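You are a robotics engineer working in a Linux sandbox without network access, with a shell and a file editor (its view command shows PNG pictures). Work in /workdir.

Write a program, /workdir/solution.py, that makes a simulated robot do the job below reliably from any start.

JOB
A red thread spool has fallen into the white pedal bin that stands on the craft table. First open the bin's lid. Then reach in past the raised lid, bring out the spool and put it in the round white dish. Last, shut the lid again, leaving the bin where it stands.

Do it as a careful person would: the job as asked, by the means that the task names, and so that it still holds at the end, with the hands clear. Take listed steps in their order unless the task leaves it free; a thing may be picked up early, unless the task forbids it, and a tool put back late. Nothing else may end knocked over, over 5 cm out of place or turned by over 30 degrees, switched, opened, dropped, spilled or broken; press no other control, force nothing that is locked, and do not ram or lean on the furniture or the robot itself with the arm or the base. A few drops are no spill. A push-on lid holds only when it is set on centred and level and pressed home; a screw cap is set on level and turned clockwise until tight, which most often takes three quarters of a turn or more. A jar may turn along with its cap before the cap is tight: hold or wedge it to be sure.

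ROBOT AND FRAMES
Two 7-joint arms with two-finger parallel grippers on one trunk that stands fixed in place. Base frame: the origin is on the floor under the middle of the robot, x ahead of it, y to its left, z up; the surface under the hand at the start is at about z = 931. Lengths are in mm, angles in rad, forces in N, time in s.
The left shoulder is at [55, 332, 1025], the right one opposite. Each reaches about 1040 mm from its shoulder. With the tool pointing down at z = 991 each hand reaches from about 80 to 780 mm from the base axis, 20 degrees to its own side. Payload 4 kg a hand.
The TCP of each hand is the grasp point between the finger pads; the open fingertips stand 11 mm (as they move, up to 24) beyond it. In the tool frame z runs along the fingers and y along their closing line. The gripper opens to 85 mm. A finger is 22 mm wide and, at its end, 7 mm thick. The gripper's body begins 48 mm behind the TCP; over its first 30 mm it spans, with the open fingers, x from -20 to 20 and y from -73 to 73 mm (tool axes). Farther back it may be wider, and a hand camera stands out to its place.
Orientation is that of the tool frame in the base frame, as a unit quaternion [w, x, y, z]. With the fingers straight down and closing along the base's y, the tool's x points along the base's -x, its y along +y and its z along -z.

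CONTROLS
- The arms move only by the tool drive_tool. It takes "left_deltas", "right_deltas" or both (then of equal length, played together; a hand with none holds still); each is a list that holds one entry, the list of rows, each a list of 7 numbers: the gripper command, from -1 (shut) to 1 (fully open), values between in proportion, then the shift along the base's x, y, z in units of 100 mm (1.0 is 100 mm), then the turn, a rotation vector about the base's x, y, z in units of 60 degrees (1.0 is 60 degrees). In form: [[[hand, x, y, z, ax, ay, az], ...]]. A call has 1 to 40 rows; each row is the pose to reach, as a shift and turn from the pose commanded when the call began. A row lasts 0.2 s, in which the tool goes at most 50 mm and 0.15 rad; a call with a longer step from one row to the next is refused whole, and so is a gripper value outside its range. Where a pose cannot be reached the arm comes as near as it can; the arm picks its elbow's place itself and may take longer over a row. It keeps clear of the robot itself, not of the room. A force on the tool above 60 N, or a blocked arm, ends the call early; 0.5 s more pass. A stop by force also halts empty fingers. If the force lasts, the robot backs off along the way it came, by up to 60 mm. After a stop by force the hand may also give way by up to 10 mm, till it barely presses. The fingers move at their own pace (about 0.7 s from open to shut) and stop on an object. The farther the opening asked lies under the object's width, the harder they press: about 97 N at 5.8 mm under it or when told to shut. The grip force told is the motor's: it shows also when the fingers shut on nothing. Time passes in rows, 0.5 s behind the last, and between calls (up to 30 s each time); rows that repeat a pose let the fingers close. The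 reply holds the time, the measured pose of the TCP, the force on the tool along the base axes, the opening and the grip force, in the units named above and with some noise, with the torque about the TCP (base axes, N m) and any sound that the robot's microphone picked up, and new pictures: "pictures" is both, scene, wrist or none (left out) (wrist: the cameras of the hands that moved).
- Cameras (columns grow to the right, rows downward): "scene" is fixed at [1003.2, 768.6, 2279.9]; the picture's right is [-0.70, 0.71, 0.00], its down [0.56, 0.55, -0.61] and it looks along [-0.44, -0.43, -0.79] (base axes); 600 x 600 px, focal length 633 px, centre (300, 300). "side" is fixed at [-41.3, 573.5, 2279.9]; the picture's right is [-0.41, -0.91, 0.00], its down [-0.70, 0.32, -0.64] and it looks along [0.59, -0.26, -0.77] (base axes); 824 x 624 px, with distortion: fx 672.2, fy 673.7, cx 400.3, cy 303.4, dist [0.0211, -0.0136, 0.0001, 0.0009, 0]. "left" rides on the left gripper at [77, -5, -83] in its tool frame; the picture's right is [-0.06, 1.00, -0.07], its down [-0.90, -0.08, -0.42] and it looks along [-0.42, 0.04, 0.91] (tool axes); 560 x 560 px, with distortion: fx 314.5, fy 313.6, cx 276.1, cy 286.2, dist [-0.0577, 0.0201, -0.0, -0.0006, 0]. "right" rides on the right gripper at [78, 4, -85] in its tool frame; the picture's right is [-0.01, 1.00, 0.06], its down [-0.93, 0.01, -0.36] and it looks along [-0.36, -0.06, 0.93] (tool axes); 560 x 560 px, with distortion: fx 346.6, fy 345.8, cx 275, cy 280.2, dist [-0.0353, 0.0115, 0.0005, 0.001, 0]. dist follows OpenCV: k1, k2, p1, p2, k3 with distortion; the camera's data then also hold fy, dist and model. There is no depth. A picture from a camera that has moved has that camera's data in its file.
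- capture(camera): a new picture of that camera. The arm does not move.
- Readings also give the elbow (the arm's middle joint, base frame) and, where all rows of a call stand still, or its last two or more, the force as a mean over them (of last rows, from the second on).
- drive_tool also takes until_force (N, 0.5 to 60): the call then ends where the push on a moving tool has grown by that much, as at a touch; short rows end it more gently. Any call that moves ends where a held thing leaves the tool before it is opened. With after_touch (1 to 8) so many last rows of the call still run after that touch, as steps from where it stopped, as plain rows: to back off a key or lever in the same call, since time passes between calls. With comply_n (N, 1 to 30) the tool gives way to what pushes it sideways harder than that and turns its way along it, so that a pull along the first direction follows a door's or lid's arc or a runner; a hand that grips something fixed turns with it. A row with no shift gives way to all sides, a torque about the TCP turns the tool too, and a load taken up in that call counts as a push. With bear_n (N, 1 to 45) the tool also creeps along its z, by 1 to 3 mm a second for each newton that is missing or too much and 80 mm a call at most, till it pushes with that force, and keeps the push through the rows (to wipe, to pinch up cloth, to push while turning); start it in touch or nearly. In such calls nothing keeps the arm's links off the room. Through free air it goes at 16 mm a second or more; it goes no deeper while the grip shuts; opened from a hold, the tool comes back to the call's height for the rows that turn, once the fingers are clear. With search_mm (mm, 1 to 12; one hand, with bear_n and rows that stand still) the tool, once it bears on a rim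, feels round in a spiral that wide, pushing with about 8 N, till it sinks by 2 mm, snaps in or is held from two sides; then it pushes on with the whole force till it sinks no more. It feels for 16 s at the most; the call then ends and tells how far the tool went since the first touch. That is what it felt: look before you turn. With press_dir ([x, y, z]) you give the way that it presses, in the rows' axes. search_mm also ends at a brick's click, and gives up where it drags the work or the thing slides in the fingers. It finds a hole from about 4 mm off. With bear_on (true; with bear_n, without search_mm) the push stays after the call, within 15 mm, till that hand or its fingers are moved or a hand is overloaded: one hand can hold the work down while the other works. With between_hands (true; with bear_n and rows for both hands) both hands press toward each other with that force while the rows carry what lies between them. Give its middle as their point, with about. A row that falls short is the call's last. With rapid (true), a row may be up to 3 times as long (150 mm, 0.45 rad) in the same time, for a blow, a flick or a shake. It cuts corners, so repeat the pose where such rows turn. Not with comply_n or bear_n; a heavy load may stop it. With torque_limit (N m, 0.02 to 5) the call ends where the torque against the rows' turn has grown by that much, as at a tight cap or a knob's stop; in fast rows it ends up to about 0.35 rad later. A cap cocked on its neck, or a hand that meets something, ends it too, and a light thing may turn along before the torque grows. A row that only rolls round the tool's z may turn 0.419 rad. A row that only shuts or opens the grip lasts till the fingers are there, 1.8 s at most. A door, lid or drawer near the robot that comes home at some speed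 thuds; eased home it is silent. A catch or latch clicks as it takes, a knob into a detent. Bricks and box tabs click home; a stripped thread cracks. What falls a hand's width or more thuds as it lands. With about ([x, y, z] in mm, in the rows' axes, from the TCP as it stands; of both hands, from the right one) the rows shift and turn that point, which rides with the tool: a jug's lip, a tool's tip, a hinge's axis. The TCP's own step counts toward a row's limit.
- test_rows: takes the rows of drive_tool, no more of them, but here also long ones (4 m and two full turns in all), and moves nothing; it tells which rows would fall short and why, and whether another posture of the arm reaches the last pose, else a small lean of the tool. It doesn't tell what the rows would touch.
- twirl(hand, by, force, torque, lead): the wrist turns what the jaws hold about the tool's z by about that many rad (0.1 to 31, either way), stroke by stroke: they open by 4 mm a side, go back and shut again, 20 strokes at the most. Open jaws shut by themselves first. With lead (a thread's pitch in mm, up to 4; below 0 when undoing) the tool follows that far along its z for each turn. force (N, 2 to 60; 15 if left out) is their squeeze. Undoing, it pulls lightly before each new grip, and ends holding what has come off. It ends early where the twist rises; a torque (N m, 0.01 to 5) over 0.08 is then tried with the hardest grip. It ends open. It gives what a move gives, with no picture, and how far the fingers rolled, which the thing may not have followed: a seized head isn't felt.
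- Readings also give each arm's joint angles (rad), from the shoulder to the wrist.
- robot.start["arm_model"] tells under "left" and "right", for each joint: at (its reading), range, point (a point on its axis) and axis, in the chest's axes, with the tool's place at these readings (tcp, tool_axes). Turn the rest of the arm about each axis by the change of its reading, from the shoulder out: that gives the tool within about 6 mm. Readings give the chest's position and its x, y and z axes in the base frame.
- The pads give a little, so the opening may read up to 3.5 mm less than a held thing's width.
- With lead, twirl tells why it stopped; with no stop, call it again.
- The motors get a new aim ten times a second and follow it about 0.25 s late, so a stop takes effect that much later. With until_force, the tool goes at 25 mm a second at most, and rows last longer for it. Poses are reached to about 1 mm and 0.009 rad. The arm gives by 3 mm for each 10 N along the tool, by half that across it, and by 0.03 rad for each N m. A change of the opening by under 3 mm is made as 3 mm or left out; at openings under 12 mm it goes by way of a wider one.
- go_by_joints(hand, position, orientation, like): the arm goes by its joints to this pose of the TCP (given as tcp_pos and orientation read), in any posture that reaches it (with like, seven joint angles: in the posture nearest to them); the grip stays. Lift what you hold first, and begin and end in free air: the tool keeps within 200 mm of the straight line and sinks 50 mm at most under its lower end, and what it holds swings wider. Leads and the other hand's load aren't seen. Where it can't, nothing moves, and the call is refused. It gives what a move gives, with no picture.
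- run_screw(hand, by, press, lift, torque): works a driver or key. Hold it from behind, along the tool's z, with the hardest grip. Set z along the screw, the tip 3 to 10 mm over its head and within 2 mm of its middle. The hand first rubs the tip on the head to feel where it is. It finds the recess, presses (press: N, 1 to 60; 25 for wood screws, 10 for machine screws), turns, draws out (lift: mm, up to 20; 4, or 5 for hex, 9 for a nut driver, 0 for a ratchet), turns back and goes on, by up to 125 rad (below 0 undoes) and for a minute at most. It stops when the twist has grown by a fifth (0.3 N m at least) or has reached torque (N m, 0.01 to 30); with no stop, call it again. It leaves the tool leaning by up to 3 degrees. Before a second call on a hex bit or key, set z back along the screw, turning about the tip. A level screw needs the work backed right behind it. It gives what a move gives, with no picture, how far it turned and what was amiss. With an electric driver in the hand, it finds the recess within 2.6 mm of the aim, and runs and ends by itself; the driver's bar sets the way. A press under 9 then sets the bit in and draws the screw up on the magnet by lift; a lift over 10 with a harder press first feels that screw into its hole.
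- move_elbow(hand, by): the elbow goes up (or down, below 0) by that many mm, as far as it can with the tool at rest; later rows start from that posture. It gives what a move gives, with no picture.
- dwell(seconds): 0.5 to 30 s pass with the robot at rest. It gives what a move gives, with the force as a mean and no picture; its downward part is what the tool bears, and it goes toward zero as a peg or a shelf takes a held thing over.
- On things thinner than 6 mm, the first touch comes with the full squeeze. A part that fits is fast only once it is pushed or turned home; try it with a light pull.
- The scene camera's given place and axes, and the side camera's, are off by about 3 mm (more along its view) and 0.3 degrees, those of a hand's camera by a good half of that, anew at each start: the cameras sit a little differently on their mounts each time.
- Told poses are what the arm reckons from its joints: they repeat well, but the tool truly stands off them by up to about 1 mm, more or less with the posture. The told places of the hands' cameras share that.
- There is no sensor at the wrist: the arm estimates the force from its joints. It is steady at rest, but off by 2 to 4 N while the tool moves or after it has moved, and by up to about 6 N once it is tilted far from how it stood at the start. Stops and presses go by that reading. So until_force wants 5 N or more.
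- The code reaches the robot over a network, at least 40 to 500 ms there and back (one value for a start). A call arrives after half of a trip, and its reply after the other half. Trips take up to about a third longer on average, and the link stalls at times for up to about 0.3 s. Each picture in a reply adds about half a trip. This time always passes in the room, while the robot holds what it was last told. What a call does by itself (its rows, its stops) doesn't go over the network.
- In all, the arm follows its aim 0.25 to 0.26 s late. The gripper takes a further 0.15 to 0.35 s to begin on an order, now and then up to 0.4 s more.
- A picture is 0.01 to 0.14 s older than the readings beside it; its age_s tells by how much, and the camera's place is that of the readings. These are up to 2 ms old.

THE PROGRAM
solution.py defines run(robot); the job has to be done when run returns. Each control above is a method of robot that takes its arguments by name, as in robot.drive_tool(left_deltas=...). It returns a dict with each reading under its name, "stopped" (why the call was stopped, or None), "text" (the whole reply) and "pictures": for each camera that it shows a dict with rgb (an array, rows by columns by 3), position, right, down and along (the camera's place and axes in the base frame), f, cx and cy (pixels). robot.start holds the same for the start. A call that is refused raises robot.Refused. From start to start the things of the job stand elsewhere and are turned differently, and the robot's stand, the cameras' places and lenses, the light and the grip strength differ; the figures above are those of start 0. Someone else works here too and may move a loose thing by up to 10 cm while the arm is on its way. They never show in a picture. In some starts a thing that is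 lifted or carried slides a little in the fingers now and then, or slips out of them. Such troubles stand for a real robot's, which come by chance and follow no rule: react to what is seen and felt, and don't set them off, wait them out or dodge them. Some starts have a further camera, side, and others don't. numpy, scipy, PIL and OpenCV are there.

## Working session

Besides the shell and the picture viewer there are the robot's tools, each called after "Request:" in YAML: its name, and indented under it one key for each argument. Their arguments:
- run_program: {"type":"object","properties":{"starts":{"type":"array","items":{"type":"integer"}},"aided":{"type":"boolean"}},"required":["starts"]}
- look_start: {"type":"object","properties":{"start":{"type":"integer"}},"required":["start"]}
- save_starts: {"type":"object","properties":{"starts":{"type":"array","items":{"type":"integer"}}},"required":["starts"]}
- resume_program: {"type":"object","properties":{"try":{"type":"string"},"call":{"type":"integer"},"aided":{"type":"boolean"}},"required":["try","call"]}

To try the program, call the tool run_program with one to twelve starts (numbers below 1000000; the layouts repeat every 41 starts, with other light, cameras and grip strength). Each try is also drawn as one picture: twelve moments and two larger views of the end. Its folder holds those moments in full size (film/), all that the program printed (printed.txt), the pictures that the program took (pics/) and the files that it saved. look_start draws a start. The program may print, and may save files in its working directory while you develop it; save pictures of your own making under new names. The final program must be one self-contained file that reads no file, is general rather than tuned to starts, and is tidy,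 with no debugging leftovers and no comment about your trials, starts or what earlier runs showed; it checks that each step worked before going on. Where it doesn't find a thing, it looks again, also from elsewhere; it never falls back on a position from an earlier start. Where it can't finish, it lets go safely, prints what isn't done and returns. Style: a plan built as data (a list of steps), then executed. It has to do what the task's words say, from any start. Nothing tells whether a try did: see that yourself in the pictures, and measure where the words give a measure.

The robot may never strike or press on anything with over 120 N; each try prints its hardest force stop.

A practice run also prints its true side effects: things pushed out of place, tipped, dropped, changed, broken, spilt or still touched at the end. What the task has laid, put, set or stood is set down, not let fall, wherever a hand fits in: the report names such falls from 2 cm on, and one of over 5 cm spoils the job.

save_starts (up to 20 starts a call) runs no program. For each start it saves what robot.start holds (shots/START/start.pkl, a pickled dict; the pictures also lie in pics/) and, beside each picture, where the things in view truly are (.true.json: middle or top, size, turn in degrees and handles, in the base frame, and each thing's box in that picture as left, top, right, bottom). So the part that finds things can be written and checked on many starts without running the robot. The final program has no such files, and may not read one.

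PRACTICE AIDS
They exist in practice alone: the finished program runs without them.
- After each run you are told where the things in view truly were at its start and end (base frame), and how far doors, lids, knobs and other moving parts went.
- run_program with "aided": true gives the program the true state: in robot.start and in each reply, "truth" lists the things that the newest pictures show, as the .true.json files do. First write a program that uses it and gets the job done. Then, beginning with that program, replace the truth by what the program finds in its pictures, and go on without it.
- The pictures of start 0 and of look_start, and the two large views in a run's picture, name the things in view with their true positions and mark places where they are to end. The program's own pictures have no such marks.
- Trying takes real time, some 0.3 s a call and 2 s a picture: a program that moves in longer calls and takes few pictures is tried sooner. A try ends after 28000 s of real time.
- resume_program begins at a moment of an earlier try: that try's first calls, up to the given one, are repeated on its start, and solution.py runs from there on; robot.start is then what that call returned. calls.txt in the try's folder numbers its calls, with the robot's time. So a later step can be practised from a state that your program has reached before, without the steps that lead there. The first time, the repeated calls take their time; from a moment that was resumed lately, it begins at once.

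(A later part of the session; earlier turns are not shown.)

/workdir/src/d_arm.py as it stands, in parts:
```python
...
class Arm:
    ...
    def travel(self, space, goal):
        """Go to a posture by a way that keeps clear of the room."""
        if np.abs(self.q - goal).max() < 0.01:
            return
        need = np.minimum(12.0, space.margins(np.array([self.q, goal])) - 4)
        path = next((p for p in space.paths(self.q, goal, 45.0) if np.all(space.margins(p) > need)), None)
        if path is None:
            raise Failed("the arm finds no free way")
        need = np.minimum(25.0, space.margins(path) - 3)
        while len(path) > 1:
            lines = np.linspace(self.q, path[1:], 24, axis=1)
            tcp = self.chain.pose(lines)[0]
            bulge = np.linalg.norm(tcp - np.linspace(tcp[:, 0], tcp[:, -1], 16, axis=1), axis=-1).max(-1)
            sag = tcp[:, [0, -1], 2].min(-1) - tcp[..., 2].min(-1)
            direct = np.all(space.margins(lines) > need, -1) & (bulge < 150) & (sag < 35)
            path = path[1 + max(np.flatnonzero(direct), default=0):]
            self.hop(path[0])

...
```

```bash
cd /workdir && sed -i 's/np.linspace(tcp\[:, 0\], tcp\[:, -1\], 16, axis=1)/np.linspace(tcp[:, 0], tcp[:, -1], 24, axis=1)/' src/d_arm.py && cat src/a_kin.py src/c_plan.py
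```

```text
"""Open the pedal bin, bring the red spool out into the white dish, and shut the bin again.

The bin, the dish and the spool are measured by fitting their outlines to the pictures. One arm works while
the other watches. Where the bin's floor lies too deep for the arm, the bin is drawn a little nearer and put
back before the lid is shut. The plan is at the end of the file.
"""
import contextlib
import itertools
from collections import namedtuple
from functools import cached_property

import cv2
import numpy as np
from scipy import ndimage, optimize
from scipy.spatial.transform import Rotation, Slerp

UP = np.array([0.0, 0.0, 1.0])
HANDS = ("left", "right")


class Failed(Exception):
    """A step could not be done."""


# ---------------------------------------------------------------- geometry

def unit(v):
    v = np.asarray(v, float)
    return v / np.linalg.norm(v, axis=-1, keepdims=True)


def level(angle):
    """The horizontal unit vector(s) at this azimuth."""
    return np.stack([np.cos(angle), np.sin(angle), np.zeros_like(angle, dtype=float)], -1)


def azimuth(v):
    return np.arctan2(v[..., 1], v[..., 0])


def wrap(angle):
    return (angle + np.pi) % (2 * np.pi) - np.pi


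def turn(axis, angle):
    """Rotation matrices about one unit axis, for an angle or an array of them."""
    k = np.array([[0, -axis[2], axis[1]], [axis[2], 0, -axis[0]], [-axis[1], axis[0], 0]])
    a = np.asarray(angle, float)[..., None, None]
    return np.eye(3) + np.sin(a) * k + (1 - np.cos(a)) * (k @ k)


def turn_between(start, end):
    """The rotation vector, in base axes, that takes one orientation to another."""
    return Rotation.from_matrix(end @ start.T).as_rotvec()


def tool_frame(along, camera_side):
    """Tool axes with the fingers pointing `along` and the hand camera toward `camera_side`."""
    z = unit(along)
    x = unit(camera_side - z * np.sum(camera_side * z, -1, keepdims=True))
    return np.stack(np.broadcast_arrays(x, np.cross(z, x), z), -1)


def apply(rot, v):
    return np.einsum("...ij,...j->...i", rot, v)


class Chain:
    """Kinematics of one arm, referred to its upright posture with all joints at zero."""

    def __init__(self, model, chest):
        self.limits = np.array(model["range"])
        self.axes = unit(model["axis"])
        self.points = np.array(model["point"]) + chest
        self.tcp = np.array(model["tcp"]) + chest
        self.tool = Rotation.from_matrix(np.array(model["tool_axes"]).T).as_matrix()
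        rot, shift = self.links(-np.array(model["at"]))
        self.axes, self.points = apply(rot, self.axes), apply(rot, self.points) + shift
        self.tcp, self.tool = rot[6] @ self.tcp + shift[6], rot[6] @ self.tool
        self.shoulder = np.append(self.points[0, :2], self.points[1, 2])
        self.upper, self.fore = np.diff(self.points[[1, 3, 5], 2])

    def links(self, q):
        """Rotation and shift of each of the seven links at joint angles q (..., 7)."""
        rot, shift, out = np.eye(3), np.zeros(3), []
        for i in range(7):
            step = turn(self.axes[i], q[..., i])
            shift = shift + apply(rot, self.points[i] - step @ self.points[i])
            rot = rot @ step
            out.append((rot, shift))
        return np.stack([o[0] for o in out], -3), np.stack([o[1] for o in out], -2)

    def pose(self, q):
        rot, shift = self.links(q)
        return rot[..., 6, :, :] @ self.tcp + shift[..., 6, :], rot[..., 6, :, :] @ self.tool

    def solve(self, pos, rot, twist=0.0):
        """Joint angles for a tool pose, NaN out of reach. The third is `twist`: at 0 the elbow is on top."""
        whole = rot @ self.tool.T
        wrist = pos + whole @ (self.points[5] - self.tcp) - self.shoulder
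        upper, fore = self.upper, self.fore
        with np.errstate(invalid="ignore"):
            elbow = np.arccos((np.sum(wrist ** 2, -1) - upper ** 2 - fore ** 2) / (2 * upper * fore))
            aside = self.points[5, 1] - self.shoulder[1] + fore * np.sin(elbow) * np.sin(twist)
            out = np.sqrt(wrist[..., 0] ** 2 + wrist[..., 1] ** 2 - aside ** 2)
        swing = wrap(azimuth(wrist) - np.arctan2(aside, out))
        lean = (np.arctan2(out, wrist[..., 2])
                - np.arctan2(fore * np.sin(elbow) * np.cos(twist), upper + fore * np.cos(elbow)))
        forearm = turn(UP, swing) @ turn((0, 1, 0), lean) @ turn(UP, twist) @ turn((0, 1, 0), elbow)
        m = np.swapaxes(forearm, -1, -2) @ whole
        q = np.stack([swing, lean, twist + 0 * swing, elbow, np.arctan2(m[..., 1, 2], m[..., 0, 2]),
                      np.arccos(np.clip(m[..., 2, 2], -1, 1)), np.arctan2(m[..., 2, 1], -m[..., 2, 0])], -1)
        return q * np.sign(self.axes[:, 1] + self.axes[:, 2])

    def outreach(self, q):
        """About how far the wrist stands out from the shoulder's upright axis."""
        return self.upper * np.sin(q[..., 1]) + self.fore * np.sin(q[..., 1] + q[..., 3])

    def slack(self, q):
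        """How far the nearest joint is from its limit (rad); negative where q is no posture."""
        return np.nan_to_num(np.minimum(q - self.limits[:, 0], self.limits[:, 1] - q).min(-1), nan=-9.0)

    def follow(self, q, pos, rot):
        """The postures in which the robot, moving its joints least, takes the tool through these poses."""
        postures = []
        for p, r in zip(np.moveaxis(pos, -2, 0), np.moveaxis(rot, -3, 0)):
            for share in (0.34, 0.5, 1.0, 1.0):
                turns, shifts = self.links(q)
                axes = apply(turns, self.axes)
                tcp = turns[..., 6, :, :] @ self.tcp + shifts[..., 6, :]
                levers = tcp[..., None, :] - apply(turns, self.points) - shifts
                effect = np.concatenate([np.cross(axes, levers) / 1000, axes], -1)
                twist = np.cross(turns[..., 6, :, :] @ self.tool, r, axis=-2).sum(-1) / 2
                error = np.concatenate([(p - tcp) / 1000, twist], -1)[..., None]
                gram = np.swapaxes(effect, -1, -2) @ effect + 1e-5 * np.eye(6)
                q = q + share * (effect @ np.linalg.solve(gram, error))[..., 0]
            postures.append(q)
        return np.stack(postures, -2)


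# ---------------------------------------------------------------- the bin, the arm's body, the room

LID_OPEN = np.radians(94)     # the hinge's stop
LID_PUSHED = np.radians(92)   # how far the finger takes the lid: past its balance, short of the stop
LID_LEFT = np.radians(-2.3)   # where on the arc the lower finger is well clear of the shut lid's tab


class Bin:
    """The pedal bin. Its parts are laid out in proportion to its radius and height."""

    def __init__(self, x, y, radius, foot, top, facing):
        self.params = np.array([x, y, radius, foot, top, facing], float)
        self.radius, self.foot, self.top, self.facing = radius, foot, top, facing
        self.height = top - foot
        self.floor, self.bore = foot + 0.07 * self.height, 0.925 * radius
        self.mouth = np.array([x, y, top], float)
        front = level(facing)
        self.axes = np.column_stack([front, np.cross(UP, front), UP])
        self.hinge = self.mouth - radius * front + 4 * UP
        self.tab_end, self.tab_half = 2.16 * radius, 0.3 * radius

    def shifted(self, shift):
        return Bin(*self.mouth[:2] + shift[:2], *self.params[2:])

    def axis_at(self, z):
        return self.mouth + np.multiply.outer(np.asarray(z) - self.top, UP)

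    def lid_axes(self, angle):
        """Columns: from the hinge to the tab, along the hinge, out of the lid's top."""
        return self.axes @ turn((0, -1, 0), angle)

    def distance(self, points, lid, hollow):
        r = self.radius
        p = (points - self.mouth) @ self.axes
        out = np.hypot(p[..., 0], p[..., 1]) - 0.955 * r
        wall = outside((np.abs(out) if hollow else out) - 0.03 * r, p[..., 2])
        pedal = outside(np.abs(p[..., 0] - 1.2 * r) - 0.22 * r, np.abs(p[..., 1]) - 0.4 * r,
                        p[..., 2] + 0.86 * self.height)
        hinge = outside(np.abs(p[..., 0] + 0.98 * r) - 0.07 * r, np.abs(p[..., 1]) - 0.3 * r,
                        np.abs(p[..., 2] + 15) - 25)
        p = (points - self.hinge) @ self.lid_axes(lid)
        out = np.hypot(p[..., 0] - r, p[..., 1]) - 0.98 * r
        cover = outside(out, np.maximum(-2 - p[..., 2], p[..., 2] - dome(-out)))
        tab = outside(np.abs(p[..., 0] - 2.05 * r) - 0.14 * r, np.abs(p[..., 1]) - self.tab_half,
                      np.abs(p[..., 2] - 2) - 3)
        return np.minimum.reduce([wall, pedal, hinge, cover, tab])

    def outline(self, eye, lid):
        """The edges seen from outside: of the dark bands, the sides, the mouth, the lid, its tab and the pedal."""
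        r, h = self.radius, self.height
        toward, half = azimuth(eye - self.mouth), np.arccos(min(r / np.hypot(*(eye - self.mouth)[:2]), 0.99))
        near = level(toward + half * np.linspace(-0.92, 0.92, 26))
        far = level(toward + np.pi + (np.pi - half) * np.linspace(-1, 1, 30))
        lines = [(self.axis_at(self.top - 7) + 0.988 * r * near, True),
                 (self.axis_at(self.foot + 25.5) + 0.973 * r * near[::-1], True),
                 (self.mouth + (0.96 if lid > 0.5 else np.nan) * r * far, True)]
        lines += [(self.axis_at(self.foot + h * np.linspace(0.12, 0.92, 12)) + 0.977 * r * level(toward + side), False)
                  for side in (-half, half)]
        axes = self.lid_axes(lid)
        middle = self.hinge + r * axes[:, 0]
        lines.append(silhouette(eye, middle, axes, r * np.array([0.992, 0.992, 0.9, 0.8, 0.5]),
                                h * np.array([-0.004, 0.0255, 0.057, 0.075, 0.102])))
        lines += dark_plate(eye, middle, axes, 0.96 * r, 1.153 * r, 0.287 * r, 2.5, 6.0)
        return lines + dark_plate(eye, self.axis_at(self.foot), self.axes, r, 1.39 * r, 0.373 * r, 0.102 * h, 0.122 * h)


class Spool:
    """The spool on the level `base`: standing, or lying with its axis at the azimuth `heading`.

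    The fingers take it by its flanges: a lying one from end to end, or across the flange at the `end` 1 or -1.
    """

    def __init__(self, x, y, base, radius, heading=0.0, lying=False, end=0):
        self.params = np.array([x, y, base, radius, heading, lying, end], float)
        self.radius, self.length, self.lying, self.end = radius, 3.06 * radius, bool(lying), end
        self.axis = level(heading) if lying else UP
        self.height = 2 * radius if lying else self.length
        self.span = self.length if lying and not end else 2 * radius
        self.centre = np.array([x, y, base + self.height / 2])
        self.top = self.centre + self.height / 2 * UP + 0.45 * end * self.length * self.axis

    def shifted(self, shift):
        return Spool(*self.params[:3] + shift, *self.params[3:])

    def grips(self):
        return [Spool(*self.params[:6], end) for end in ((0, 1, -1) if self.lying else (0,))]

    def headings(self, toward):
        """The sides on which the hand camera may be for the fingers to close on the flanges."""
        if self.lying:
            return azimuth(self.axis) + np.radians([0, 180] if self.end else [-90, 90])
        return toward + np.radians(range(-160, 161, 20))

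    def depths(self, least):
        """How far past the top the fingertips may go, farthest first, to have `least` mm or more in their grip."""
        if self.end:
            return self.radius + np.array([7.0, 3.0])
        return [depth for depth in (self.height / 2, 0.35 * self.height, 9, 6, 4, 1) if depth >= least]

    def facing(self, eye):
        """Axes with the first across the spool toward the eye and the third out of its nearer end."""
        sight = unit(eye - self.centre)
        return tool_frame(self.axis * (1 if sight @ self.axis > 0 else -1), sight), abs(sight @ self.axis) > 0.85

    def outline(self, eye):
        """The edges seen: of the nearer flange and, unless it is seen end on, of the other one and the thread."""
        axes, end_on = self.facing(eye)
        r, end, shown = self.radius, self.length / 2 * UP, np.nan if end_on else 1
        lines = [0.97 * end + r * level(np.radians(range(0, 360, 15))), shown * r * level(np.linspace(-1.3, 1.3, 10)) - end]
        lines += [np.linspace(-0.6 * end, 0.4 * end, 8) + [0, shown * side * r, 0] for side in (-0.89, 0.89)]
        return [(self.centre + line @ axes.T, False) for line in lines]

    def surfaces(self, eye):
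        """Points seen on the thread (end on: round the spool), and points on the flanges."""
        axes, end_on = self.facing(eye)
        r, end = self.radius, self.length / 2 * UP
        ring, arc = r * level(np.radians(range(0, 360, 45))), r * level(np.linspace(-0.9, 0.9, 5))
        if end_on:
            thread, flanges = [end + 1.6 * ring], [end + 0.6 * ring]
        else:
            thread = [0.89 * arc + share * end for share in (-0.6, -0.3, 0, 0.3)]
            flanges = [end + 0.6 * ring, arc + 0.93 * end, arc - 0.93 * end]
        return [self.centre + np.concatenate(part) @ axes.T for part in (thread, flanges)]


class Dish:
    """The dish, by the radius of its rim and the level that it stands on."""

    def __init__(self, x, y, foot, radius):
        self.radius, self.foot = radius, np.array([x, y, foot])
        self.rim, self.floor = self.foot + 0.63 * radius * UP, self.foot + 7 * UP

    def balls(self):
        return self.rim - 3 * UP + (self.radius - 2) * level(np.radians(range(0, 360, 5))), np.full(72, 1.5)

    def outline(self, eye):
        return [silhouette(eye, self.foot, np.eye(3), *self.radius * np.array([[1.008, 0.85], [0.61, 0.25]]))]


def silhouette(eye, origin, axes, radii, heights, count=48):
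    """The outline of a convex body that is round about the third of these axes."""
    eye = (eye - origin) @ axes
    around = level(np.linspace(0, 2 * np.pi, count, endpoint=False))
    outmost = np.argmax((radii - (around @ eye)[:, None]) / np.maximum(np.abs(eye[2] - heights), 1), 1)
    return origin + (radii[outmost, None] * around + heights[outmost, None] * UP) @ axes.T, False


def dark_plate(eye, origin, axes, root, end, half, bottom, top):
    """The three free edges of a dark plate that sticks out along the first of these axes."""
    eye = (eye - origin) @ axes
    corner, above, lines = (end - root) / 4, eye[2] > bottom, []
    for a, b, faced, count in (((root + corner, -half), (end - corner, -half), eye[1] < -half, 5),
                               ((end, corner - half), (end, half - corner), eye[0] > end, 8),
                               ((end - corner, half), (root + corner, half), eye[1] > half, 5)):
        z = bottom if faced == above else top
        lines.append((origin + np.linspace([*a, z], [*b, z], count)[::1 if above else -1] @ axes.T, True))
    return lines


def dome(inset):
    """Height of the lid's top over the hinge, this far in from its rim."""
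    return np.clip(9 + 0.7 * inset, 9, 32)


def outside(*excess):
    """Signed distance from a solid, given by how much a point exceeds each of its bounds."""
< truncated lines 307-375 >
...[:, 1]), -1) & (self.chain.outreach(q) > 110)

    def choose(self, pos, rot, cost, enough):
        """Of many tool poses, the one with most room for its cost: (index, posture, room), or None."""
        q = self.chain.solve(pos, rot)
        usable = np.flatnonzero(self.allows(q))
        if not len(usable):
            return None
        gaps = self.gaps(q[usable])
        room, elbowroom = gaps.min(-1), gaps[:, self.body.link < 6].min(-1)
        best = np.argmax(np.minimum(room, enough) + 0.4 * np.minimum(elbowroom, 22) - np.broadcast_to(cost, len(q))[usable])
        return usable[best], q[usable[best]], room[best]

    def smooth(self, corners, enough):
        """A path of postures through the corners, bent away from everything nearer than `enough`."""
        corners = np.array(corners)
        if np.isnan(corners).any():
            raise Failed("the place is out of reach")
        along = np.append(0, np.cumsum(np.linalg.norm(np.diff(corners, axis=0), axis=1) + 1e-6))
        count = int(np.clip(along[-1] / 0.1, 16, 36))
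        path = np.column_stack([np.interp(np.linspace(0, along[-1], count), along, c) for c in corners.T])
        scale = np.array([500, 500, 400, 400, 250, 300, 110.0])
        free = [0, 1, 3, 4, 5, 6]
        nudges = np.vstack([np.zeros(7), np.diag(0.2 / scale)[free]])[:, None]

        def cost(x):
            path[1:-1, free] = x.reshape(-1, 6) / scale[free]
            near = np.maximum(1 - self.gaps(path[1:-1] + nudges) / enough, 0)
            crowding = 4000 * np.sum(near ** 3, -1)
            steps = np.diff(path, axis=0) * scale
            slope = (crowding[1:] - crowding[0]).T / 0.2 + 2 * (steps[:-1] - steps[1:])[:, free]
            return crowding[0].sum() + np.sum(steps ** 2), slope.ravel()

        bounds = np.tile(self.bounds[free] * scale[free, None], (count - 2, 1))
        result = optimize.minimize(cost, (path * scale)[1:-1, free].ravel(), jac=True, method="L-BFGS-B",
                                   bounds=bounds, options={"maxiter": 60, "ftol": 1e-4})
        path[1:-1, free] = result.x.reshape(-1, 6) / scale[free]
        return path

    def margins(self, path, lid=None):
        """The least of each of the distances along a path of postures; none where a joint meets its limit."""
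        least = np.where(self.chain.slack(path) > 0.02, self.distances(path, lid).min(-1), -np.inf).min(-1)
        return np.moveaxis(least, 0, -1)

    def room(self, path, lid=None):
        return self.margins(path, lid).min(-1)

    def paths(self, start, goal, enough):
        """Paths of postures from one to another: the direct one first, then wider and wider detours."""
        random = np.random.default_rng(0)
        corners = np.array([start, goal])
        for spread in (0.15, 0.3, 0.5, 0.8, 1.1):
            yield ndimage.zoom(self.smooth(corners, enough), (3, 1), order=1, mode="nearest")
            stops = np.clip([start, goal] + random.normal(0, spread, (120, 2, 7)) * [1, 1, 0, 1, 1, 1, 1], *self.bounds.T)
            detours = np.concatenate([np.linspace(a, b, 14, axis=1) for a, b in
                                      ((start, stops[:, 0]), (stops[:, 0], stops[:, 1]), (stops[:, 1], goal))], 1)
            strides = np.linalg.norm(np.gradient(detours, axis=1), axis=-1)
            corners = detours[np.argmin(np.sum(strides * (20 + np.maximum(enough - self.gaps(detours).min(-1), 0) ** 2), 1))]
            yield ndimage.zoom(corners, (3, 1), order=1, mode="nearest")


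def grid(*values):
    return [g.ravel() for g in np.meshgrid(*values, indexing="ij")]


def ramp(x, low, high):
    return np.clip((x - low) / (high - low), 0, 1)


LID_STANDOFF = 50.0   # the fingers come to the lid and leave it along their own length


class Swing:
    """A way for the hand to go along with the lid, whose tab lies loosely between its fingers.

    From shut to open the hand's angle to the lid's edge goes from `skew` to `skew_open`, and it comes
    to point at the lid's underside by `pitch`. As the bin slides easily, the finger that bears the lid
    keeps to one spot of it. Only above the angle `steep`, where the lid weighs little on it, may the
    hand move round the rim, by `bearing`: the tab of the upright lid is often out of reach.
    """

    def __init__(self, bin_, shutting, *style):
        self.bin, self.shutting, self.opening = bin_, shutting, style[-1]
        self.style = [np.asarray(v, float)[..., None] for v in style]

    def hold(self, angles):
        """Tool pose in the lid's axes with the lid on the lower finger, and its play under the upper."""
        bearing, skew, skew_open, pitch, steep, flip, opening = self.style
        r = self.bin.radius
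        bearing = bearing * ramp(angles, steep, 1.55)
        skew = bearing + skew + (skew_open - skew) * ramp(angles, 0.1, 1.5)
        pitch = (pitch * ramp(angles, 0.1, LID_PUSHED))[..., None]
        z = np.sin(pitch) * UP - np.cos(pitch) * level(-skew)
        y = np.cos(pitch) * UP + np.sin(pitch) * level(-skew)
        x = np.cross(y, z)
        outward, jaws = level(-bearing), opening[..., None] * y
        span = 1.06 * r - (0.07 * r + 18) * ramp(np.abs(bearing), 0, 0.2) + 11 * np.abs(np.sum(x * outward, -1))
        tip = [r, 0, 0] + span[..., None] * outward + (0 if self.shutting else jaws)
        across, back = grid((-11, 0, 11), np.arange(0, 37, 4.0))
        upper = tip[..., None, :] + across[:, None] * x[..., None, :] - back[:, None] * z[..., None, :]
        lower = upper - jaws[..., None, :]

        def faces(p):
            inset = 0.98 * r - np.hypot(p[..., 0] - r, p[..., 1])
            on_tab = (p[..., 0] < self.bin.tab_end + 1) & (np.abs(p[..., 1]) < self.bin.tab_half + 1)
            return np.select([inset > -1, on_tab], [-3, 0], 1e3), np.select([inset > -1, on_tab], [dome(inset), 5], -1e3)

        rise = (faces(lower)[0] - lower[..., 2]).min(-1)
        pos = tip + rise[..., None] * UP - jaws / 2 - fingertip(opening)[..., None] * z
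        rot = np.stack([flip[..., None] * x, flip[..., None] * y, z], -1)
        return pos, rot, (upper[..., 2] - faces(upper)[1]).min(-1) + rise

    def poses(self, angles, back=0.0):
        """Tool poses at these lid angles, drawn `back` mm out along the fingers."""
        angles = np.asarray(angles)
        pos, rot, play = self.hold(angles)
        if self.shutting:
            pos = pos - (np.minimum(play, 40) / 2 * ramp(angles, 1.0, 1.4))[..., None] * UP
        axes = self.bin.lid_axes(angles)
        return self.bin.hinge + apply(axes, pos - np.asarray(back)[..., None] * rot[..., 2]), axes @ rot


def plan_swing(space, shutting, twists):
    """The best way to take the lid through its arc, and the posture to begin in, with one of these elbow twists; or None."""
    bin_, chain, lid = space.bin, space.chain, space.lid if shutting else LID_PUSHED
    if shutting:
        ends = np.radians(grid((-100, -80, -60, -40, 0, 40, 60, 80, 100), range(-90, 91, 15), range(0, 49, 8), (25, 42, 58))).T
        ends = ends[np.where(ends[:, 0] == 0, ends[:, 3] > 1, np.abs(ends[:, 1]) < 0.8)]
        openings = np.arange(28, 85, 4.0)
        play = Swing(bin_, True, ends[:, :1], 0, *ends.T[1:, :, None], 1, openings).hold(np.array([lid]))[2][..., 0]
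        ends = np.column_stack([ends, openings[np.argmin(np.abs(play - 26), 1)]])[play.max(1) > 16]
    else:
        ends = np.column_stack(grid(0, np.radians(range(-105, 106, 15)), np.radians(range(0, 113, 14)), 1, 45))
    skew, flip, twist, end = grid(np.radians(range(-90, 91, 10)), (-1, 1), twists, range(len(ends)))
    styles = np.column_stack([ends[end, 0], skew, ends[end, 1:4], flip, ends[end, 4]])
    share = np.r_[0, np.linspace(0, 1, 20), 1][::-1 if shutting else 1]
    back = np.r_[LID_STANDOFF, np.zeros(20), LID_STANDOFF]
    angles = LID_LEFT + (lid - LID_LEFT) * share
    usable = slice(None)
    for part in (share == 1, share == 0, slice(None)):
        styles, twist = styles[usable], twist[usable]
        swing = Swing(bin_, shutting, *styles.T)
        q = chain.solve(*swing.poses(angles[part], back[part]), twist[:, None])
        usable = space.allows(q).all(-1)
    strides = np.abs(np.diff(q, axis=1))
    usable &= (swing.hold(angles)[2].min(-1) > 8) & (strides.max((1, 2)) < 0.6)
    cost = ((20 if shutting else 5) * styles[:, 3] ** 2 + 20 * (styles[:, 0] != 0) + 6 * np.abs(styles[:, 0])
            - 20 * styles[:, 4] + 3 * np.abs(styles[:, 1] - styles[:, 2]) + 6 * np.abs(twist)
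            + 2 * strides.max(-1).sum(-1) + 8 * strides[..., 0].sum(-1))
    best = [i for i in np.argsort(cost) if usable[i]][:500]
    if not best:
        return None
    styles, cost = styles[best], cost[best]
    q = chain.follow(q[best, 0], *Swing(bin_, shutting, *styles.T).poses(angles, back))
    room, slack = space.room(q, np.maximum(angles, 0)), chain.slack(q).min(-1)
    cost += (10 * np.abs(q[..., 2]).max(-1) - np.minimum(room, 20) - 40 * np.minimum(slack, 0.35)
             - 15 * np.minimum(q[..., 5].min(-1), 0.8))
    return next(((Swing(bin_, shutting, *styles[i]), q[i, 0]) for i in np.argsort(cost)
                 if room[i] > 6 and slack[i] > 0.08), None)


def hanging(heading, tilt):
    """Tool axes with the fingers down, tilted toward the side `heading` where the hand camera is."""
    tilt = np.asarray(tilt)[..., None]
    return tool_frame(level(heading) * np.sin(tilt) - UP * np.cos(tilt), level(heading) + UP)


def plan_reach(space, place, part, headings):
    """The roomiest posture that has the point `part` of the tool at `place`, and its room.

    The fingers close about level. In the bin they point about down; outside they may lean to reach farther.
    """
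    toward = azimuth(place - space.chain.shoulder)
    searches, slant = (((0.08, 5), (0.015, 4)), 0.6) if space.hollow else (((0.2, 7), (0.04, 4)), 0.26)
    best, found = (0.0, 0.0), None
    for step, count in searches:
        heading, ahead, aside = grid(headings, *(b + step * np.arange(-count, count + 1) for b in best))
        along = np.outer(ahead, level(toward)) + np.outer(aside, level(toward + np.pi / 2)) - UP
        rot = tool_frame(along, level(heading))
        rot[np.abs(rot[:, 2, 1]) > slant] = np.nan
        cost = np.abs(wrap(heading - toward)) + 4 * np.hypot(ahead, aside) + 12 * np.abs(rot[:, 2, 1])
        found = space.choose(place - rot @ part, rot, cost, 15.0)
        if found is None:
            return None, -np.inf
        headings, best = heading[found[0]], (ahead[found[0]], aside[found[0]])
    return found[1:]


def plan_grasp(space, spool, least):
    """The posture whose fingertips get the deepest grip on the spool, of `least` mm or more; or None."""
    toward = azimuth(spool.centre - space.chain.shoulder)
    for depth in spool.depths(least):
        q, room = plan_reach(space, spool.top - depth * UP, fingertip(spool.span) * UP, spool.headings(toward))
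        if room > (1.5 if depth < 10 else 4):
            return q
    return None


def plan_shove(space, way):
    """A low pose with a side of the open hand near the bin's wall toward `way`, or None.

    Gives the TCP from the bin's mouth, the tool's axes, and how far it has to go to touch.
    """
    bin_, steps, found, merit = space.bin, np.arange(0, 60.0), None, -np.inf
    for z in np.arange(bin_.floor + 115, bin_.top - 0.3 * bin_.height, 10):
        wall = bin_.axis_at(z) + (bin_.bore - 31) * way
        for side in (-1, 1):
            q, room = plan_reach(space, wall, np.array([0, side * 58.5, -40]), azimuth(way) + side * np.radians([90, 105, 120]))
            if room < 2:
                continue
            balls = space.body.place(q) + np.multiply.outer(steps, way)[:, None]
            gaps = bin_.distance(balls, space.lid, True) - space.body.radii
            touch = np.argmax(gaps.min(1) < 0)
            square = unit((balls[touch, np.argmin(gaps[touch])] - bin_.mouth)[:2]) @ way[:2]
            worth = min(gaps[touch, space.body.link < 6].min(), 15) + min(room, 7) + 100 * square - 0.2 * z
            if worth > merit:
                pos, rot = space.chain.pose(q)
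                found, merit = (pos - bin_.mouth, rot, steps[touch]), worth
    return found


def plan_dive(space, depth):
    """A path of postures that takes the TCP from over the bin's mouth down to the level `depth`, or None."""
    bin_, chain = space.bin, space.chain
    toward = azimuth(bin_.mouth - chain.shoulder)
    ahead, aside, tilt = grid(range(-90, 61, 10), range(-45, 46, 15), np.radians(range(-4, 65, 3)))
    offsets = np.outer(ahead, level(toward)) + np.outer(aside, level(toward + np.pi / 2))
    paths = costs = None
    for z in np.linspace(depth, bin_.top + 90, 9):
        q = chain.solve(bin_.axis_at(z) + offsets, hanging(toward + 0 * tilt, tilt))
        q = q[space.allows(q)]
        if not len(q):
            return None
        crowding = np.maximum(24 - space.gaps(q).min(-1), 0) ** 2
        if paths is None:
            pos, rot = chain.pose(q)
            first = np.argmin(crowding + 0.1 * np.linalg.norm(pos - bin_.axis_at(z), axis=1) + 200 * rot[:, 2, 2])
            paths, costs = q[first][None, None], np.zeros(1)
            continue
        keep = np.argsort(crowding + 20 * np.sum((q - paths[np.argmin(costs), 0]) ** 2, -1))[:250]
        totals = costs + 600 * np.sum((q[keep, None] - paths[:, 0]) ** 2, -1)
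        paths = np.concatenate([q[keep, None], paths[totals.argmin(1)]], 1)
        costs = totals.min(1) + crowding[keep]
    path = space.smooth(paths[np.argmin(costs)], 24.0)
    return path if space.room(path) > 4 else None


def plan_set_down(space, held, spot, dish=None):
    """How to set the held spool on a spot, as upright as the arm's reach allows.

    Gives the posture just above, the TCP where the spool should touch, and how much lower it may go; or None.
    """
    toward = azimuth(spot - space.chain.shoulder)
    swerve, tilt = np.radians(grid(range(-60, 61, 10), range(-16, 73, 2)))
    rot = hanging(toward + swerve, tilt)
    lean = np.arccos(np.abs(rot[:, 2] @ held.axis).clip(0, 1))
    height = held.spool.length / 2 * np.cos(lean) + held.spool.radius * np.sin(lean)
    spare = np.full(len(tilt), 14.0)
    if dish is not None:
        slope = np.maximum(np.abs(tilt), 0.1)
        spare = np.minimum(spare, spot[2] + height + (dish.radius * np.cos(slope) - 14) / np.sin(slope) - dish.rim[2] - 4)
    pos = spot + np.outer(height + np.maximum(-spare, 0), UP) - rot @ held.centre
    down = space.chain.solve(pos, rot)
    cramped = np.where(space.allows(down), np.maximum(-space.gaps(np.nan_to_num(down)).min(-1), 0), 1e3)
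    cost = 3 * cramped + 20 * np.minimum(lean, np.pi / 2 - lean + 0.3) + 4 * np.abs(swerve) + 2 * np.abs(tilt)
    cost += 25 * np.maximum(0.6 - np.nan_to_num(down[:, 3]), 0)
    found = space.choose(pos + 45 * UP - 25 * rot[..., 2], rot, cost, 0.0)
    if found is None or cramped[found[0]] > space.clutter - 15:
        return None
    return found[1], pos[found[0]], max(spare[found[0]], 0.0)
```

```bash
cd /workdir && cat src/e_job.py
```

```text
# ---------------------------------------------------------------- the job

HOVER = 200.0   # the TCP's height over the bin's floor from which the hand camera sees all of that floor
REACH = 1040.0  # from a shoulder
PLAY = 20.0     # how much wider than the spool the fingers open to go round it
GRAZE = 6.0     # how much of the usual distance from the table the fingertips may use up for a grip


def required(value, trouble):
    if value is None:
        raise Failed(trouble)
    return value


def joined(sets_of_balls):
    return [np.concatenate(part) for part in zip(*sets_of_balls)]


class Job:
    """What is known of the scene, and the things to do in it. One arm works while the other watches the bin."""

    def __init__(self, robot):
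        self.robot = robot
        self.arm, self.other = self.arms = [Arm(robot, name) for name in HANDS]
        self.first_view = View(robot.start["pictures"]["scene"], self.balls())
        self.table_bound = min(arm.pos[2] for arm in self.arms) - 100
        self.bin = self.home = self.dish = self.spool = None
        self.scene_offset, self.lid, self.misses = np.zeros(3), 0.0, 0
        self.bin_found = self.bin_lost = self.spool_placed = False
        self.undone = []

    def space(self, clutter=70.0, bin_=None, hollow=False, things=(), **details):
        centres, radii = self.other.balls()
        others = joined([(centres, radii + 15)] + [thing.balls() for thing in things])
        return Space(self.arm.body(**details), bin_ or self.bin, self.lid, others, hollow, clutter)

    def inside(self, bin_=None, **details):
        return self.space(0.0, bin_, True, **details)

    def toward(self, point):
        return azimuth(point - self.arm.chain.shoulder)

    def nearer_arm(self, point):
        return min(self.arms, key=lambda arm: np.linalg.norm(arm.chain.shoulder - point))

    def use(self, arm):
        if arm is self.other:
            self.arm, self.other = self.other, self.arm

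    def give_way_to(self, arm):
        """Make this the working arm, and post the other on its own side to watch the bin."""
        self.use(arm)
        self.use(self.other)
        x, y, _ = self.arm.chain.shoulder
        try:
            self.face(self.bin.mouth - 30 * UP, np.array([x + 300, 1.25 * y, self.bin.top + 170]))
        finally:
            self.use(arm)

    def turn_to(self, point):
        if self.nearer_arm(point) is self.other:
            self.give_way_to(self.other)

    # ------------------------------------------------------------ looking

    def balls(self):
        return joined(arm.balls() for arm in self.arms)

    def look(self, arm=None):
        return (arm or self.arm).look(self.balls())

    def overview(self):
        view = View(self.robot.capture(camera="scene")["pictures"]["scene"], self.balls())
        view.eye += self.scene_offset
        return view

    def face(self, target, place):
        """Bring the hand camera to about that place, looking at the target."""
        space = self.space()
        self.arm.travel(space, required(self.arm.vantage(space, target, place), "the hand finds no place to look from"))

    def look_at(self, target, distance, dip, heading=None):
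        heading = self.toward(target) if heading is None else heading
        self.face(target, target + distance * (np.sin(dip) * UP - np.cos(dip) * level(heading)))
        return self.look()

    def middle(self, z):
        return np.array([self.arm.chain.shoulder[0] + 600, 0, z])

    def search(self, *likely):
        """Pictures of the table: of the likely places, the scene camera's, and then each hand's from high up."""
        for place in likely:
            with contextlib.suppress(Failed):
                yield self.look_at(place, 480, 1.25)
        yield self.overview()
        for arm, idle in itertools.permutations([self.arm, self.other]):
            for aside in (0.2, 1.8):
                self.use(arm)
                with contextlib.suppress(Failed):
                    yield self.look_at(self.middle(self.bin.foot) + [0, aside * arm.chain.shoulder[1], 0], 750, 1.1)
            self.give_way_to(idle)
            yield self.overview()

    def find_bin(self):
        middle = self.middle(self.arm.chain.shoulder[2] + 220)
        for view in self.search():
            guess, merit = guess_bin(view, np.append(middle[:2], min(middle[2], view.eye[2] - 350)))
            if merit > 0.4 and self.survey(view, guess):
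                self.give_way_to(self.nearer_arm(self.bin.mouth))
                self.scene_offset, self.bin_found = find_offset(self.overview(), self.bin), True
                return
            if self.bin is None:
                self.rise()

    def rise(self):
        """With no bin in sight, lift the hands above a bin's height and take all below that level as filled."""
        top = self.table_bound + 280
        for arm in [arm for arm in self.arms if arm.pos[2] < top]:
            outward = turn(level(azimuth(arm.pos - arm.chain.shoulder) - np.pi / 2), 0.9)
            arm.move([arm.pos + 60 * UP, np.append(arm.pos[:2], top + 190)], [arm.rot, outward @ arm.rot], until_force=15)
        self.bin = Bin(*self.middle(top)[:2], BIN_RADIUS, top, top + 1, 0)

    def survey(self, view, guess):
        """Measure the bin with both hands' cameras, from ever nearer; tells whether they bear it out."""
        self.bin = Bin(*guess.params[:3], self.table_bound, max(guess.top, self.table_bound + 100), guess.facing)
        self.give_way_to(self.nearer_arm(guess.mouth))
        views = [view]
        for look in (lambda b: self.look(self.other),
                     lambda b: self.look_at(b.mouth - 100 * UP, 420, 0.6),
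                     lambda b: self.look_at(b.mouth + 0.4 * b.radius * level(b.facing) - 30 * UP, 330, 0.9, b.facing + np.pi)):
            views.append(look(guess))
            guess, merit = survey_bin(views, guess)
            if merit < 0.5:
                return False
            self.bin = guess
            self.turn_to(guess.mouth)
        return True

    def measure_bin(self):
        """See how the lid stands; tells whether the bin is still where it was."""
        views = [self.overview(), self.look(self.other)]
        gaping = any(shows_dark_mouth(view, self.bin) for view in views)
        if not self.over_bin():
            views.append(self.look())
        found = track_bin(views, self.bin, self.lid, gaping)
        self.bin_lost = found is None
        seen, self.lid = required(found, "the bin is not seen where it stood")
        stayed = np.linalg.norm(seen.mouth - self.bin.mouth) < 6
        straight = abs(wrap(seen.facing - self.bin.facing)) < 0.025
        self.bin = Bin(*(self.bin if stayed else seen).params[:5], (self.bin if straight else seen).facing)
        return stayed and straight

    def find_dish(self):
        for view in itertools.chain([self.first_view], self.search()):
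            guess = find_dish(view, self.middle(self.bin.foot), WORKPLACE)
            self.dish = guess and self.dish_near(guess, self.look_at(guess.rim, 330, 1.0))
            if self.dish:
                return

    def dish_near(self, guess, view):
        return find_dish(view, np.append(guess.foot[:2], self.bin.foot + 1), (190, 190))

    # ------------------------------------------------------------ the lid

    def way_with_lid(self, shutting):
        """An arm that can go along with the lid, its way and its first posture: if possible the nearer, elbow on top."""
        self.turn_to(self.bin.mouth)
        for twists in ((-0.5, 0, 0.5), (-1.3, -0.9, 0.9, 1.3), (-1.8, -1.5, 1.5, 1.8)):
            for _ in self.arms:
                way = plan_swing(self.space(0.0, opening=60.0, fingers=False), shutting, twists)
                if way:
                    return self.arm, *way
                self.give_way_to(self.other)
        raise Failed("neither hand finds a way to go along with the lid")

    def swing_lid(self, shutting):
        for _ in range(4):
            arm, swing, q = self.way_with_lid(shutting)
            arm.open_to(swing.opening)
            arm.travel(self.space(), q)
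            if self.measure_bin():
                break
        else:
            raise Failed("the bin does not stay in its place")
        if not (self.lid_is_open() if shutting else self.lid_is_shut()):
            return
        first, last = (self.lid, LID_LEFT) if shutting else (LID_LEFT, LID_PUSHED)
        ease = last + np.sign(first - last) * 0.1
        try:
            arm.move(*swing.poses([first]), 8, until_force=12)
            arm.move(*swing.poses(np.linspace(first, ease, 60)), 10)
            arm.move(*swing.poses(np.linspace(ease, last, 4)), 1.5 if shutting else 6)
            self.lid = max(last, 0.0)
        finally:
            arm.draw_back(LID_STANDOFF)
            self.measure_bin()

    def open_lid(self):
        if not self.lid_is_open():
            self.swing_lid(shutting=False)

    def shut_lid(self):
        if not self.lid_is_shut():
            self.swing_lid(shutting=True)

    def lid_is_open(self):
        return self.lid > np.radians(76)

    def lid_is_shut(self):
        return self.lid < np.radians(3)

    # ------------------------------------------------------------ in the bin

    def way_in(self):
        return required(plan_dive(self.inside(), self.bin.floor + HOVER), "the hand does not fit through the bin's mouth")

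    def over_bin(self):
        return np.hypot(*(self.arm.pos - self.bin.mouth)[:2]) < self.bin.bore

    def in_bin(self):
        return self.lid_is_open() and self.over_bin() and self.arm.pos[2] < self.bin.top + 50

    def hover(self):
        path = self.way_in()
        if self.in_bin():
            self.arm.thread(self.inside(), path[-1])
        else:
            self.arm.travel(self.space(), path[0])
            self.arm.thread(self.inside(), *path[1:])

    def look_inside(self):
        """Reach into the bin and take a picture of its floor, which also tells just where the bin stands."""
        if not self.in_bin():
            self.turn_to(self.bin.mouth)
        self.arm.open_to(48)
        self.hover()
        view = self.look()
        self.bin = required(track_floor(view, self.bin), "the bin's floor is not seen")
        if self.home is None:
            self.home = self.bin.mouth
        return view

    def leave_bin(self):
        if self.in_bin():
            path = self.way_in()
            higher = self.arm.chain.pose(path)[0][:, 2] > self.arm.pos[2] + 10
            if higher[-1]:
                self.hover()
            self.arm.thread(self.inside(), *path[higher][::-1])

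    def shove_bin(self, shift):
        """Slide the bin with a knuckle, from inside and low down so that it does not tip."""
        arm, way, opening = self.arm, unit(shift), self.arm.opening
        farther = max(self.bin, self.bin.shifted(shift), key=lambda b: np.linalg.norm(b.mouth - arm.chain.shoulder))
        offset, rot, slack = required(plan_shove(self.inside(farther, opening=85.0), way), "the bin can't be slid")
        pos = self.bin.mouth + offset
        arm.thread(self.inside(), arm.chain.solve(pos, rot))
        arm.open_to(85)
        arm.drive(pos + shift + (slack + 3) * way, rot, 4, until_force=35)
        shift = max((arm.aim[0] - pos) @ way - slack - 3, 0) * way
        self.bin = self.bin.shifted(shift)
        arm.move(pos + shift, rot, 4)
        arm.open_to(opening)

    def shift_to_reach(self, spool):
        """The least shift of the bin toward the arm with which the forearm clears its rim."""
        way = -level(self.toward(self.home))
        left = self.bin.radius - (self.bin.mouth - self.home) @ way
        distances = np.linspace(20, left, 7) if left > 20 else []
        for least, distance in [(6, 0), *itertools.product([9], distances), *itertools.product([4, 1], [0, *distances])]:
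            for grip in spool.shifted(distance * way).grips():
                if plan_grasp(self.inside(self.bin.shifted(distance * way), opening=grip.span + PLAY), grip, least) is not None:
                    return distance * way
        raise Failed("the spool lies too deep for the arm")

    def restore_bin(self):
        if self.bin_offset() < 10:
            return
        self.look_inside()
        for _ in range(3):
            if self.bin_offset() < 8:
                break
            self.shove_bin((self.home - self.bin.mouth) * [1, 1, 0])
            self.look_inside()
        self.leave_bin()
        self.measure_bin()

    def bin_offset(self):
        return 0.0 if self.home is None else np.hypot(*(self.home - self.bin.mouth)[:2])

    def bin_is_home(self):
        return self.bin_offset() < 20 and not (self.bin_lost or self.in_bin())

    # ------------------------------------------------------------ the spool

    def grasp(self, spool):
        """Look once more from just above, then take the spool if it is still there; after a miss, by another grip."""
        arm, in_bin = self.arm, self.in_bin()
        spaces = [(grip, self.space(-GRAZE, None, in_bin, [self.dish], opening=grip.span + PLAY)) for grip in spool.grips()]
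        ways = [(grip, space, q) for grip, space in spaces if (q := plan_grasp(space, grip, 1)) is not None]
        if not ways:
            raise Failed("the fingers can't get at the spool")
        spool, space, q = ways[self.misses % len(ways)]
        pos, rot = arm.chain.pose(q)
        arm.open_to(spool.span + PLAY)
        if in_bin:
            arm.thread(space, arm.chain.solve(pos + 42 * UP, rot))
        else:
            self.over_clutter(pos, rot)
            arm.drive(pos + 42 * UP, rot, 8, until_force=10)
        seen = likeliest_spool(self.look(), [spool], 0.4)
        if seen is None or np.linalg.norm(seen.top - spool.top) > 9:
            return
        self.spool, pos = seen, pos + seen.top - spool.top
        if not arm.drive(pos + 32 * UP, rot, 6, until_force=8):
            arm.drive(pos - 2 * UP, rot, 4, until_force=8)
        if arm.pos[2] < seen.top[2] + fingertip(seen.span) + 3:
            arm.grip(seen, seen.centre, seen.axis)
        arm.drive(pos + 42 * UP, rot, 6)
        self.misses += not arm.holds()

    def over_clutter(self, pos, rot):
        """Go to a pose above this one, higher than what lies about on the table."""
        above = pos * [1, 1, 0] + (self.bin.foot + 135) * UP - np.outer(range(0, 81, 10), level(self.toward(pos)))
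        found = self.space().choose(above, rot, np.arange(len(above)), 0.0)
        self.arm.travel(self.space(), required(found, "the hand can't get above the spool")[1])

    def fetch_from_bin(self):
        for _ in range(8):
            spool = find_spool_in_bin(self.look_inside(), self.bin) or self.look_behind_fingers()
            if spool is None:
                break
            spool = spool.shifted(-min(2 * self.misses, 6) * UP)
            shift = self.shift_to_reach(spool)
            if shift.any():
                print(f"The spool is out of reach: drawing the bin {np.linalg.norm(shift):.0f} mm nearer, to be put back.")
                self.shove_bin(shift)
                continue
            self.grasp(spool)
            if self.arm.holds():
                break
        self.leave_bin()

    def look_behind_fingers(self):
        """Turn the hand in the bin to see the part of the floor that the fingers hid."""
        for heading in self.toward(self.bin.mouth) + np.radians([-70, 70]):
            q, room = plan_reach(self.inside(), self.bin.axis_at(self.bin.floor + HOVER), np.zeros(3), heading)
            if room > 3:
                self.arm.thread(self.inside(), q)
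                spool = find_spool_in_bin(self.look(), self.bin)
                if spool:
                    return spool
        return None

    def fetch_from_table(self):
        """Pick up the spool where it has fallen: at a red spot within reach that was not there at first."""
        middle = self.middle(self.bin.foot + self.spool.radius)
        for view in self.search(np.append(self.arm.pos[:2], middle[2])):
            spots = [spot for spot in new_red_spots(view, self.first_view, middle)
                     if np.linalg.norm(spot - self.nearer_arm(spot).chain.shoulder) < REACH]
            for spot in spots[:3]:
                in_dish = np.hypot(*(spot - self.dish.floor)[:2]) < self.dish.radius
                with contextlib.suppress(Failed):
                    self.pick_up(spot, self.dish.floor[2] if in_dish else self.bin.foot)
                if in_dish and not self.arm.holds() and self.check_dish():
                    self.undone.append("set the spool down (it fell into the dish, where the fingers can't take it)")
                if self.arm.holds() or self.spool_placed:
                    return

    def pick_up(self, spot, base):
        self.turn_to(spot)
        for _ in range(3):
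            spot = np.append(spot[:2], base + self.spool.radius)
            spool = required(find_spool_near(self.look_at(spot, 300, 1.0), spot, self.spool.radius), "that is no spool")
            self.grasp(spool)
            self.over_clutter(*self.arm.aim)
            if self.arm.holds():
                return
            spot = spool.centre

    def fetch_spool(self):
        self.use(next((arm for arm in self.arms if arm.holds()), self.arm))
        places = [self.fetch_from_bin, self.fetch_from_table][::1 if self.over_bin() else -1]
        for fetch in places if self.spool else [self.fetch_from_bin]:
            if not (self.arm.holds() or self.spool_placed):
                fetch()
        self.leave_bin()

    def spool_is_out(self):
        return self.spool_placed or (self.arm.holds() and not self.in_bin())

    def hand_over(self):
        """Pass the spool to the other hand, which meets it end on and takes its free flange."""
        giver, taker = self.arm, self.other
        spool, centre, axis = giver.held
        if spool.lying:
            raise Failed("the dish is out of reach")
        axis = axis * np.sign(axis[2])
        grip, turned = centre + (fingertip(spool.span) + 0.15 * spool.length) * axis, tool_frame(-axis, np.eye(3)[0])
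        *pos, swerve = grid(range(400, 751, 50), range(-350, 351, 50), self.bin.foot + np.array([140, 200, 300, 400, 500]),
                            np.radians((-20, 0, 20)))
        pos, rot = np.column_stack(pos), tool_frame(level(azimuth(taker.chain.shoulder - giver.chain.shoulder) + swerve), UP)
        exposure = 0.1 * np.hypot(pos[:, 0] - self.dish.rim[0], pos[:, 2] - self.bin.foot) + 0.1 * pos[:, 2]
        self.use(taker)
        taker.open_to(spool.span + PLAY)
        space, q = self.space(), taker.chain.solve(pos + rot @ (grip + 60 * axis), rot @ turned)
        room = np.where(space.allows(q), space.gaps(np.nan_to_num(q)).min(-1), -1e3)
        self.use(giver)
        meeting = self.space().choose(pos, rot, exposure - 3 * np.minimum(room, 30), 30)
        giver.travel(self.space(), required(meeting, "the hands find no place to meet")[1])
        self.use(taker)
        pos, rot, axis = giver.pos + giver.rot @ grip, giver.rot @ turned, giver.rot @ axis
        taker.travel(self.space(), taker.chain.solve(pos + 60 * axis, rot))
        taker.drive(pos, rot, 4, until_force=8)
        taker.grip(spool, giver.pos + giver.rot @ centre, axis)
        if not taker.holds():
            taker.draw_back(60)
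            raise Failed("the other hand missed the spool")
        giver.let_go()
        giver.draw_back(60)
        self.give_way_to(taker)

    # ------------------------------------------------------------ the dish

    def landing(self, spot, dish=None):
        return plan_set_down(self.space(55.0, fingers=False), self.arm.held, spot, dish)

    def carry_to(self, spot, dish=None):
        """Bring the spool over a spot; tells how to go on from there."""
        q, pos, spare = required(self.landing(spot, dish), "the place for the spool is out of reach")
        self.arm.travel(self.space(30.0), q)
        if not self.arm.holds():
            raise Failed("the spool slipped from the fingers")
        return pos, self.arm.chain.pose(q)[1], spare

    def set_down(self, pos, rot, spare):
        arm, above = self.arm, self.arm.pos
        if not arm.drive(pos + 8 * UP, rot, 5, until_force=7):
            arm.drive(pos - spare * UP, rot, 1.5, until_force=5)
        arm.let_go()
        arm.move([arm.pos - 25 * rot[:, 2] + 8 * UP, above + 10 * UP], rot, 8)

    def put_spool(self):
        for _ in range(4):
            if self.spool_placed:
                return
            self.dish = Dish(*self.dish.foot[:2], self.bin.foot + 1, self.dish.radius)
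            landing = self.landing(self.dish.floor, self.dish)
            if (landing is None or landing[2] < 5) and self.nearer_arm(self.dish.rim) is self.other:
                self.hand_over()
            pos, rot, spare = self.carry_to(self.dish.floor, self.dish)
            seen = track_dish(self.look(), self.dish)
            if seen:
                self.set_down(pos + seen.floor - self.dish.floor, rot, spare)
                self.check_dish()
                return
            self.dish = required(self.dish_near(self.dish, self.look_at(self.dish.rim, 400, 1.0)), "the dish is gone")

    def check_dish(self):
        for dip in (1.0, 0.7):
            view = self.look_at(self.dish.rim, 330, dip)
            self.dish = self.dish_near(self.dish, view) or self.dish
            self.spool_placed = shows_spool_in(view, self.dish)
            if self.spool_placed:
                break
        return self.spool_placed

    # ------------------------------------------------------------ ending

    def withdraw(self):
        self.leave_bin()
        self.look_at(self.bin.mouth - 60 * UP, 450, 0.6)
        self.measure_bin()

    def bin_is_left(self):
        centres, radii = self.balls()
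        return self.lid_is_shut() and self.bin_is_home() and np.min(self.bin.distance(centres, self.lid, False) - radii) > 15

    def lay_spool_aside(self):
        """Set the spool down beside the bin if it is held."""
        self.leave_bin()
        for arm in self.arms:
            if arm.holds():
                self.use(arm)
                aside = 2 * self.bin.radius * level(azimuth(self.dish.rim - self.bin.mouth))
                self.set_down(*self.carry_to(self.bin.axis_at(self.bin.foot) + aside))
```

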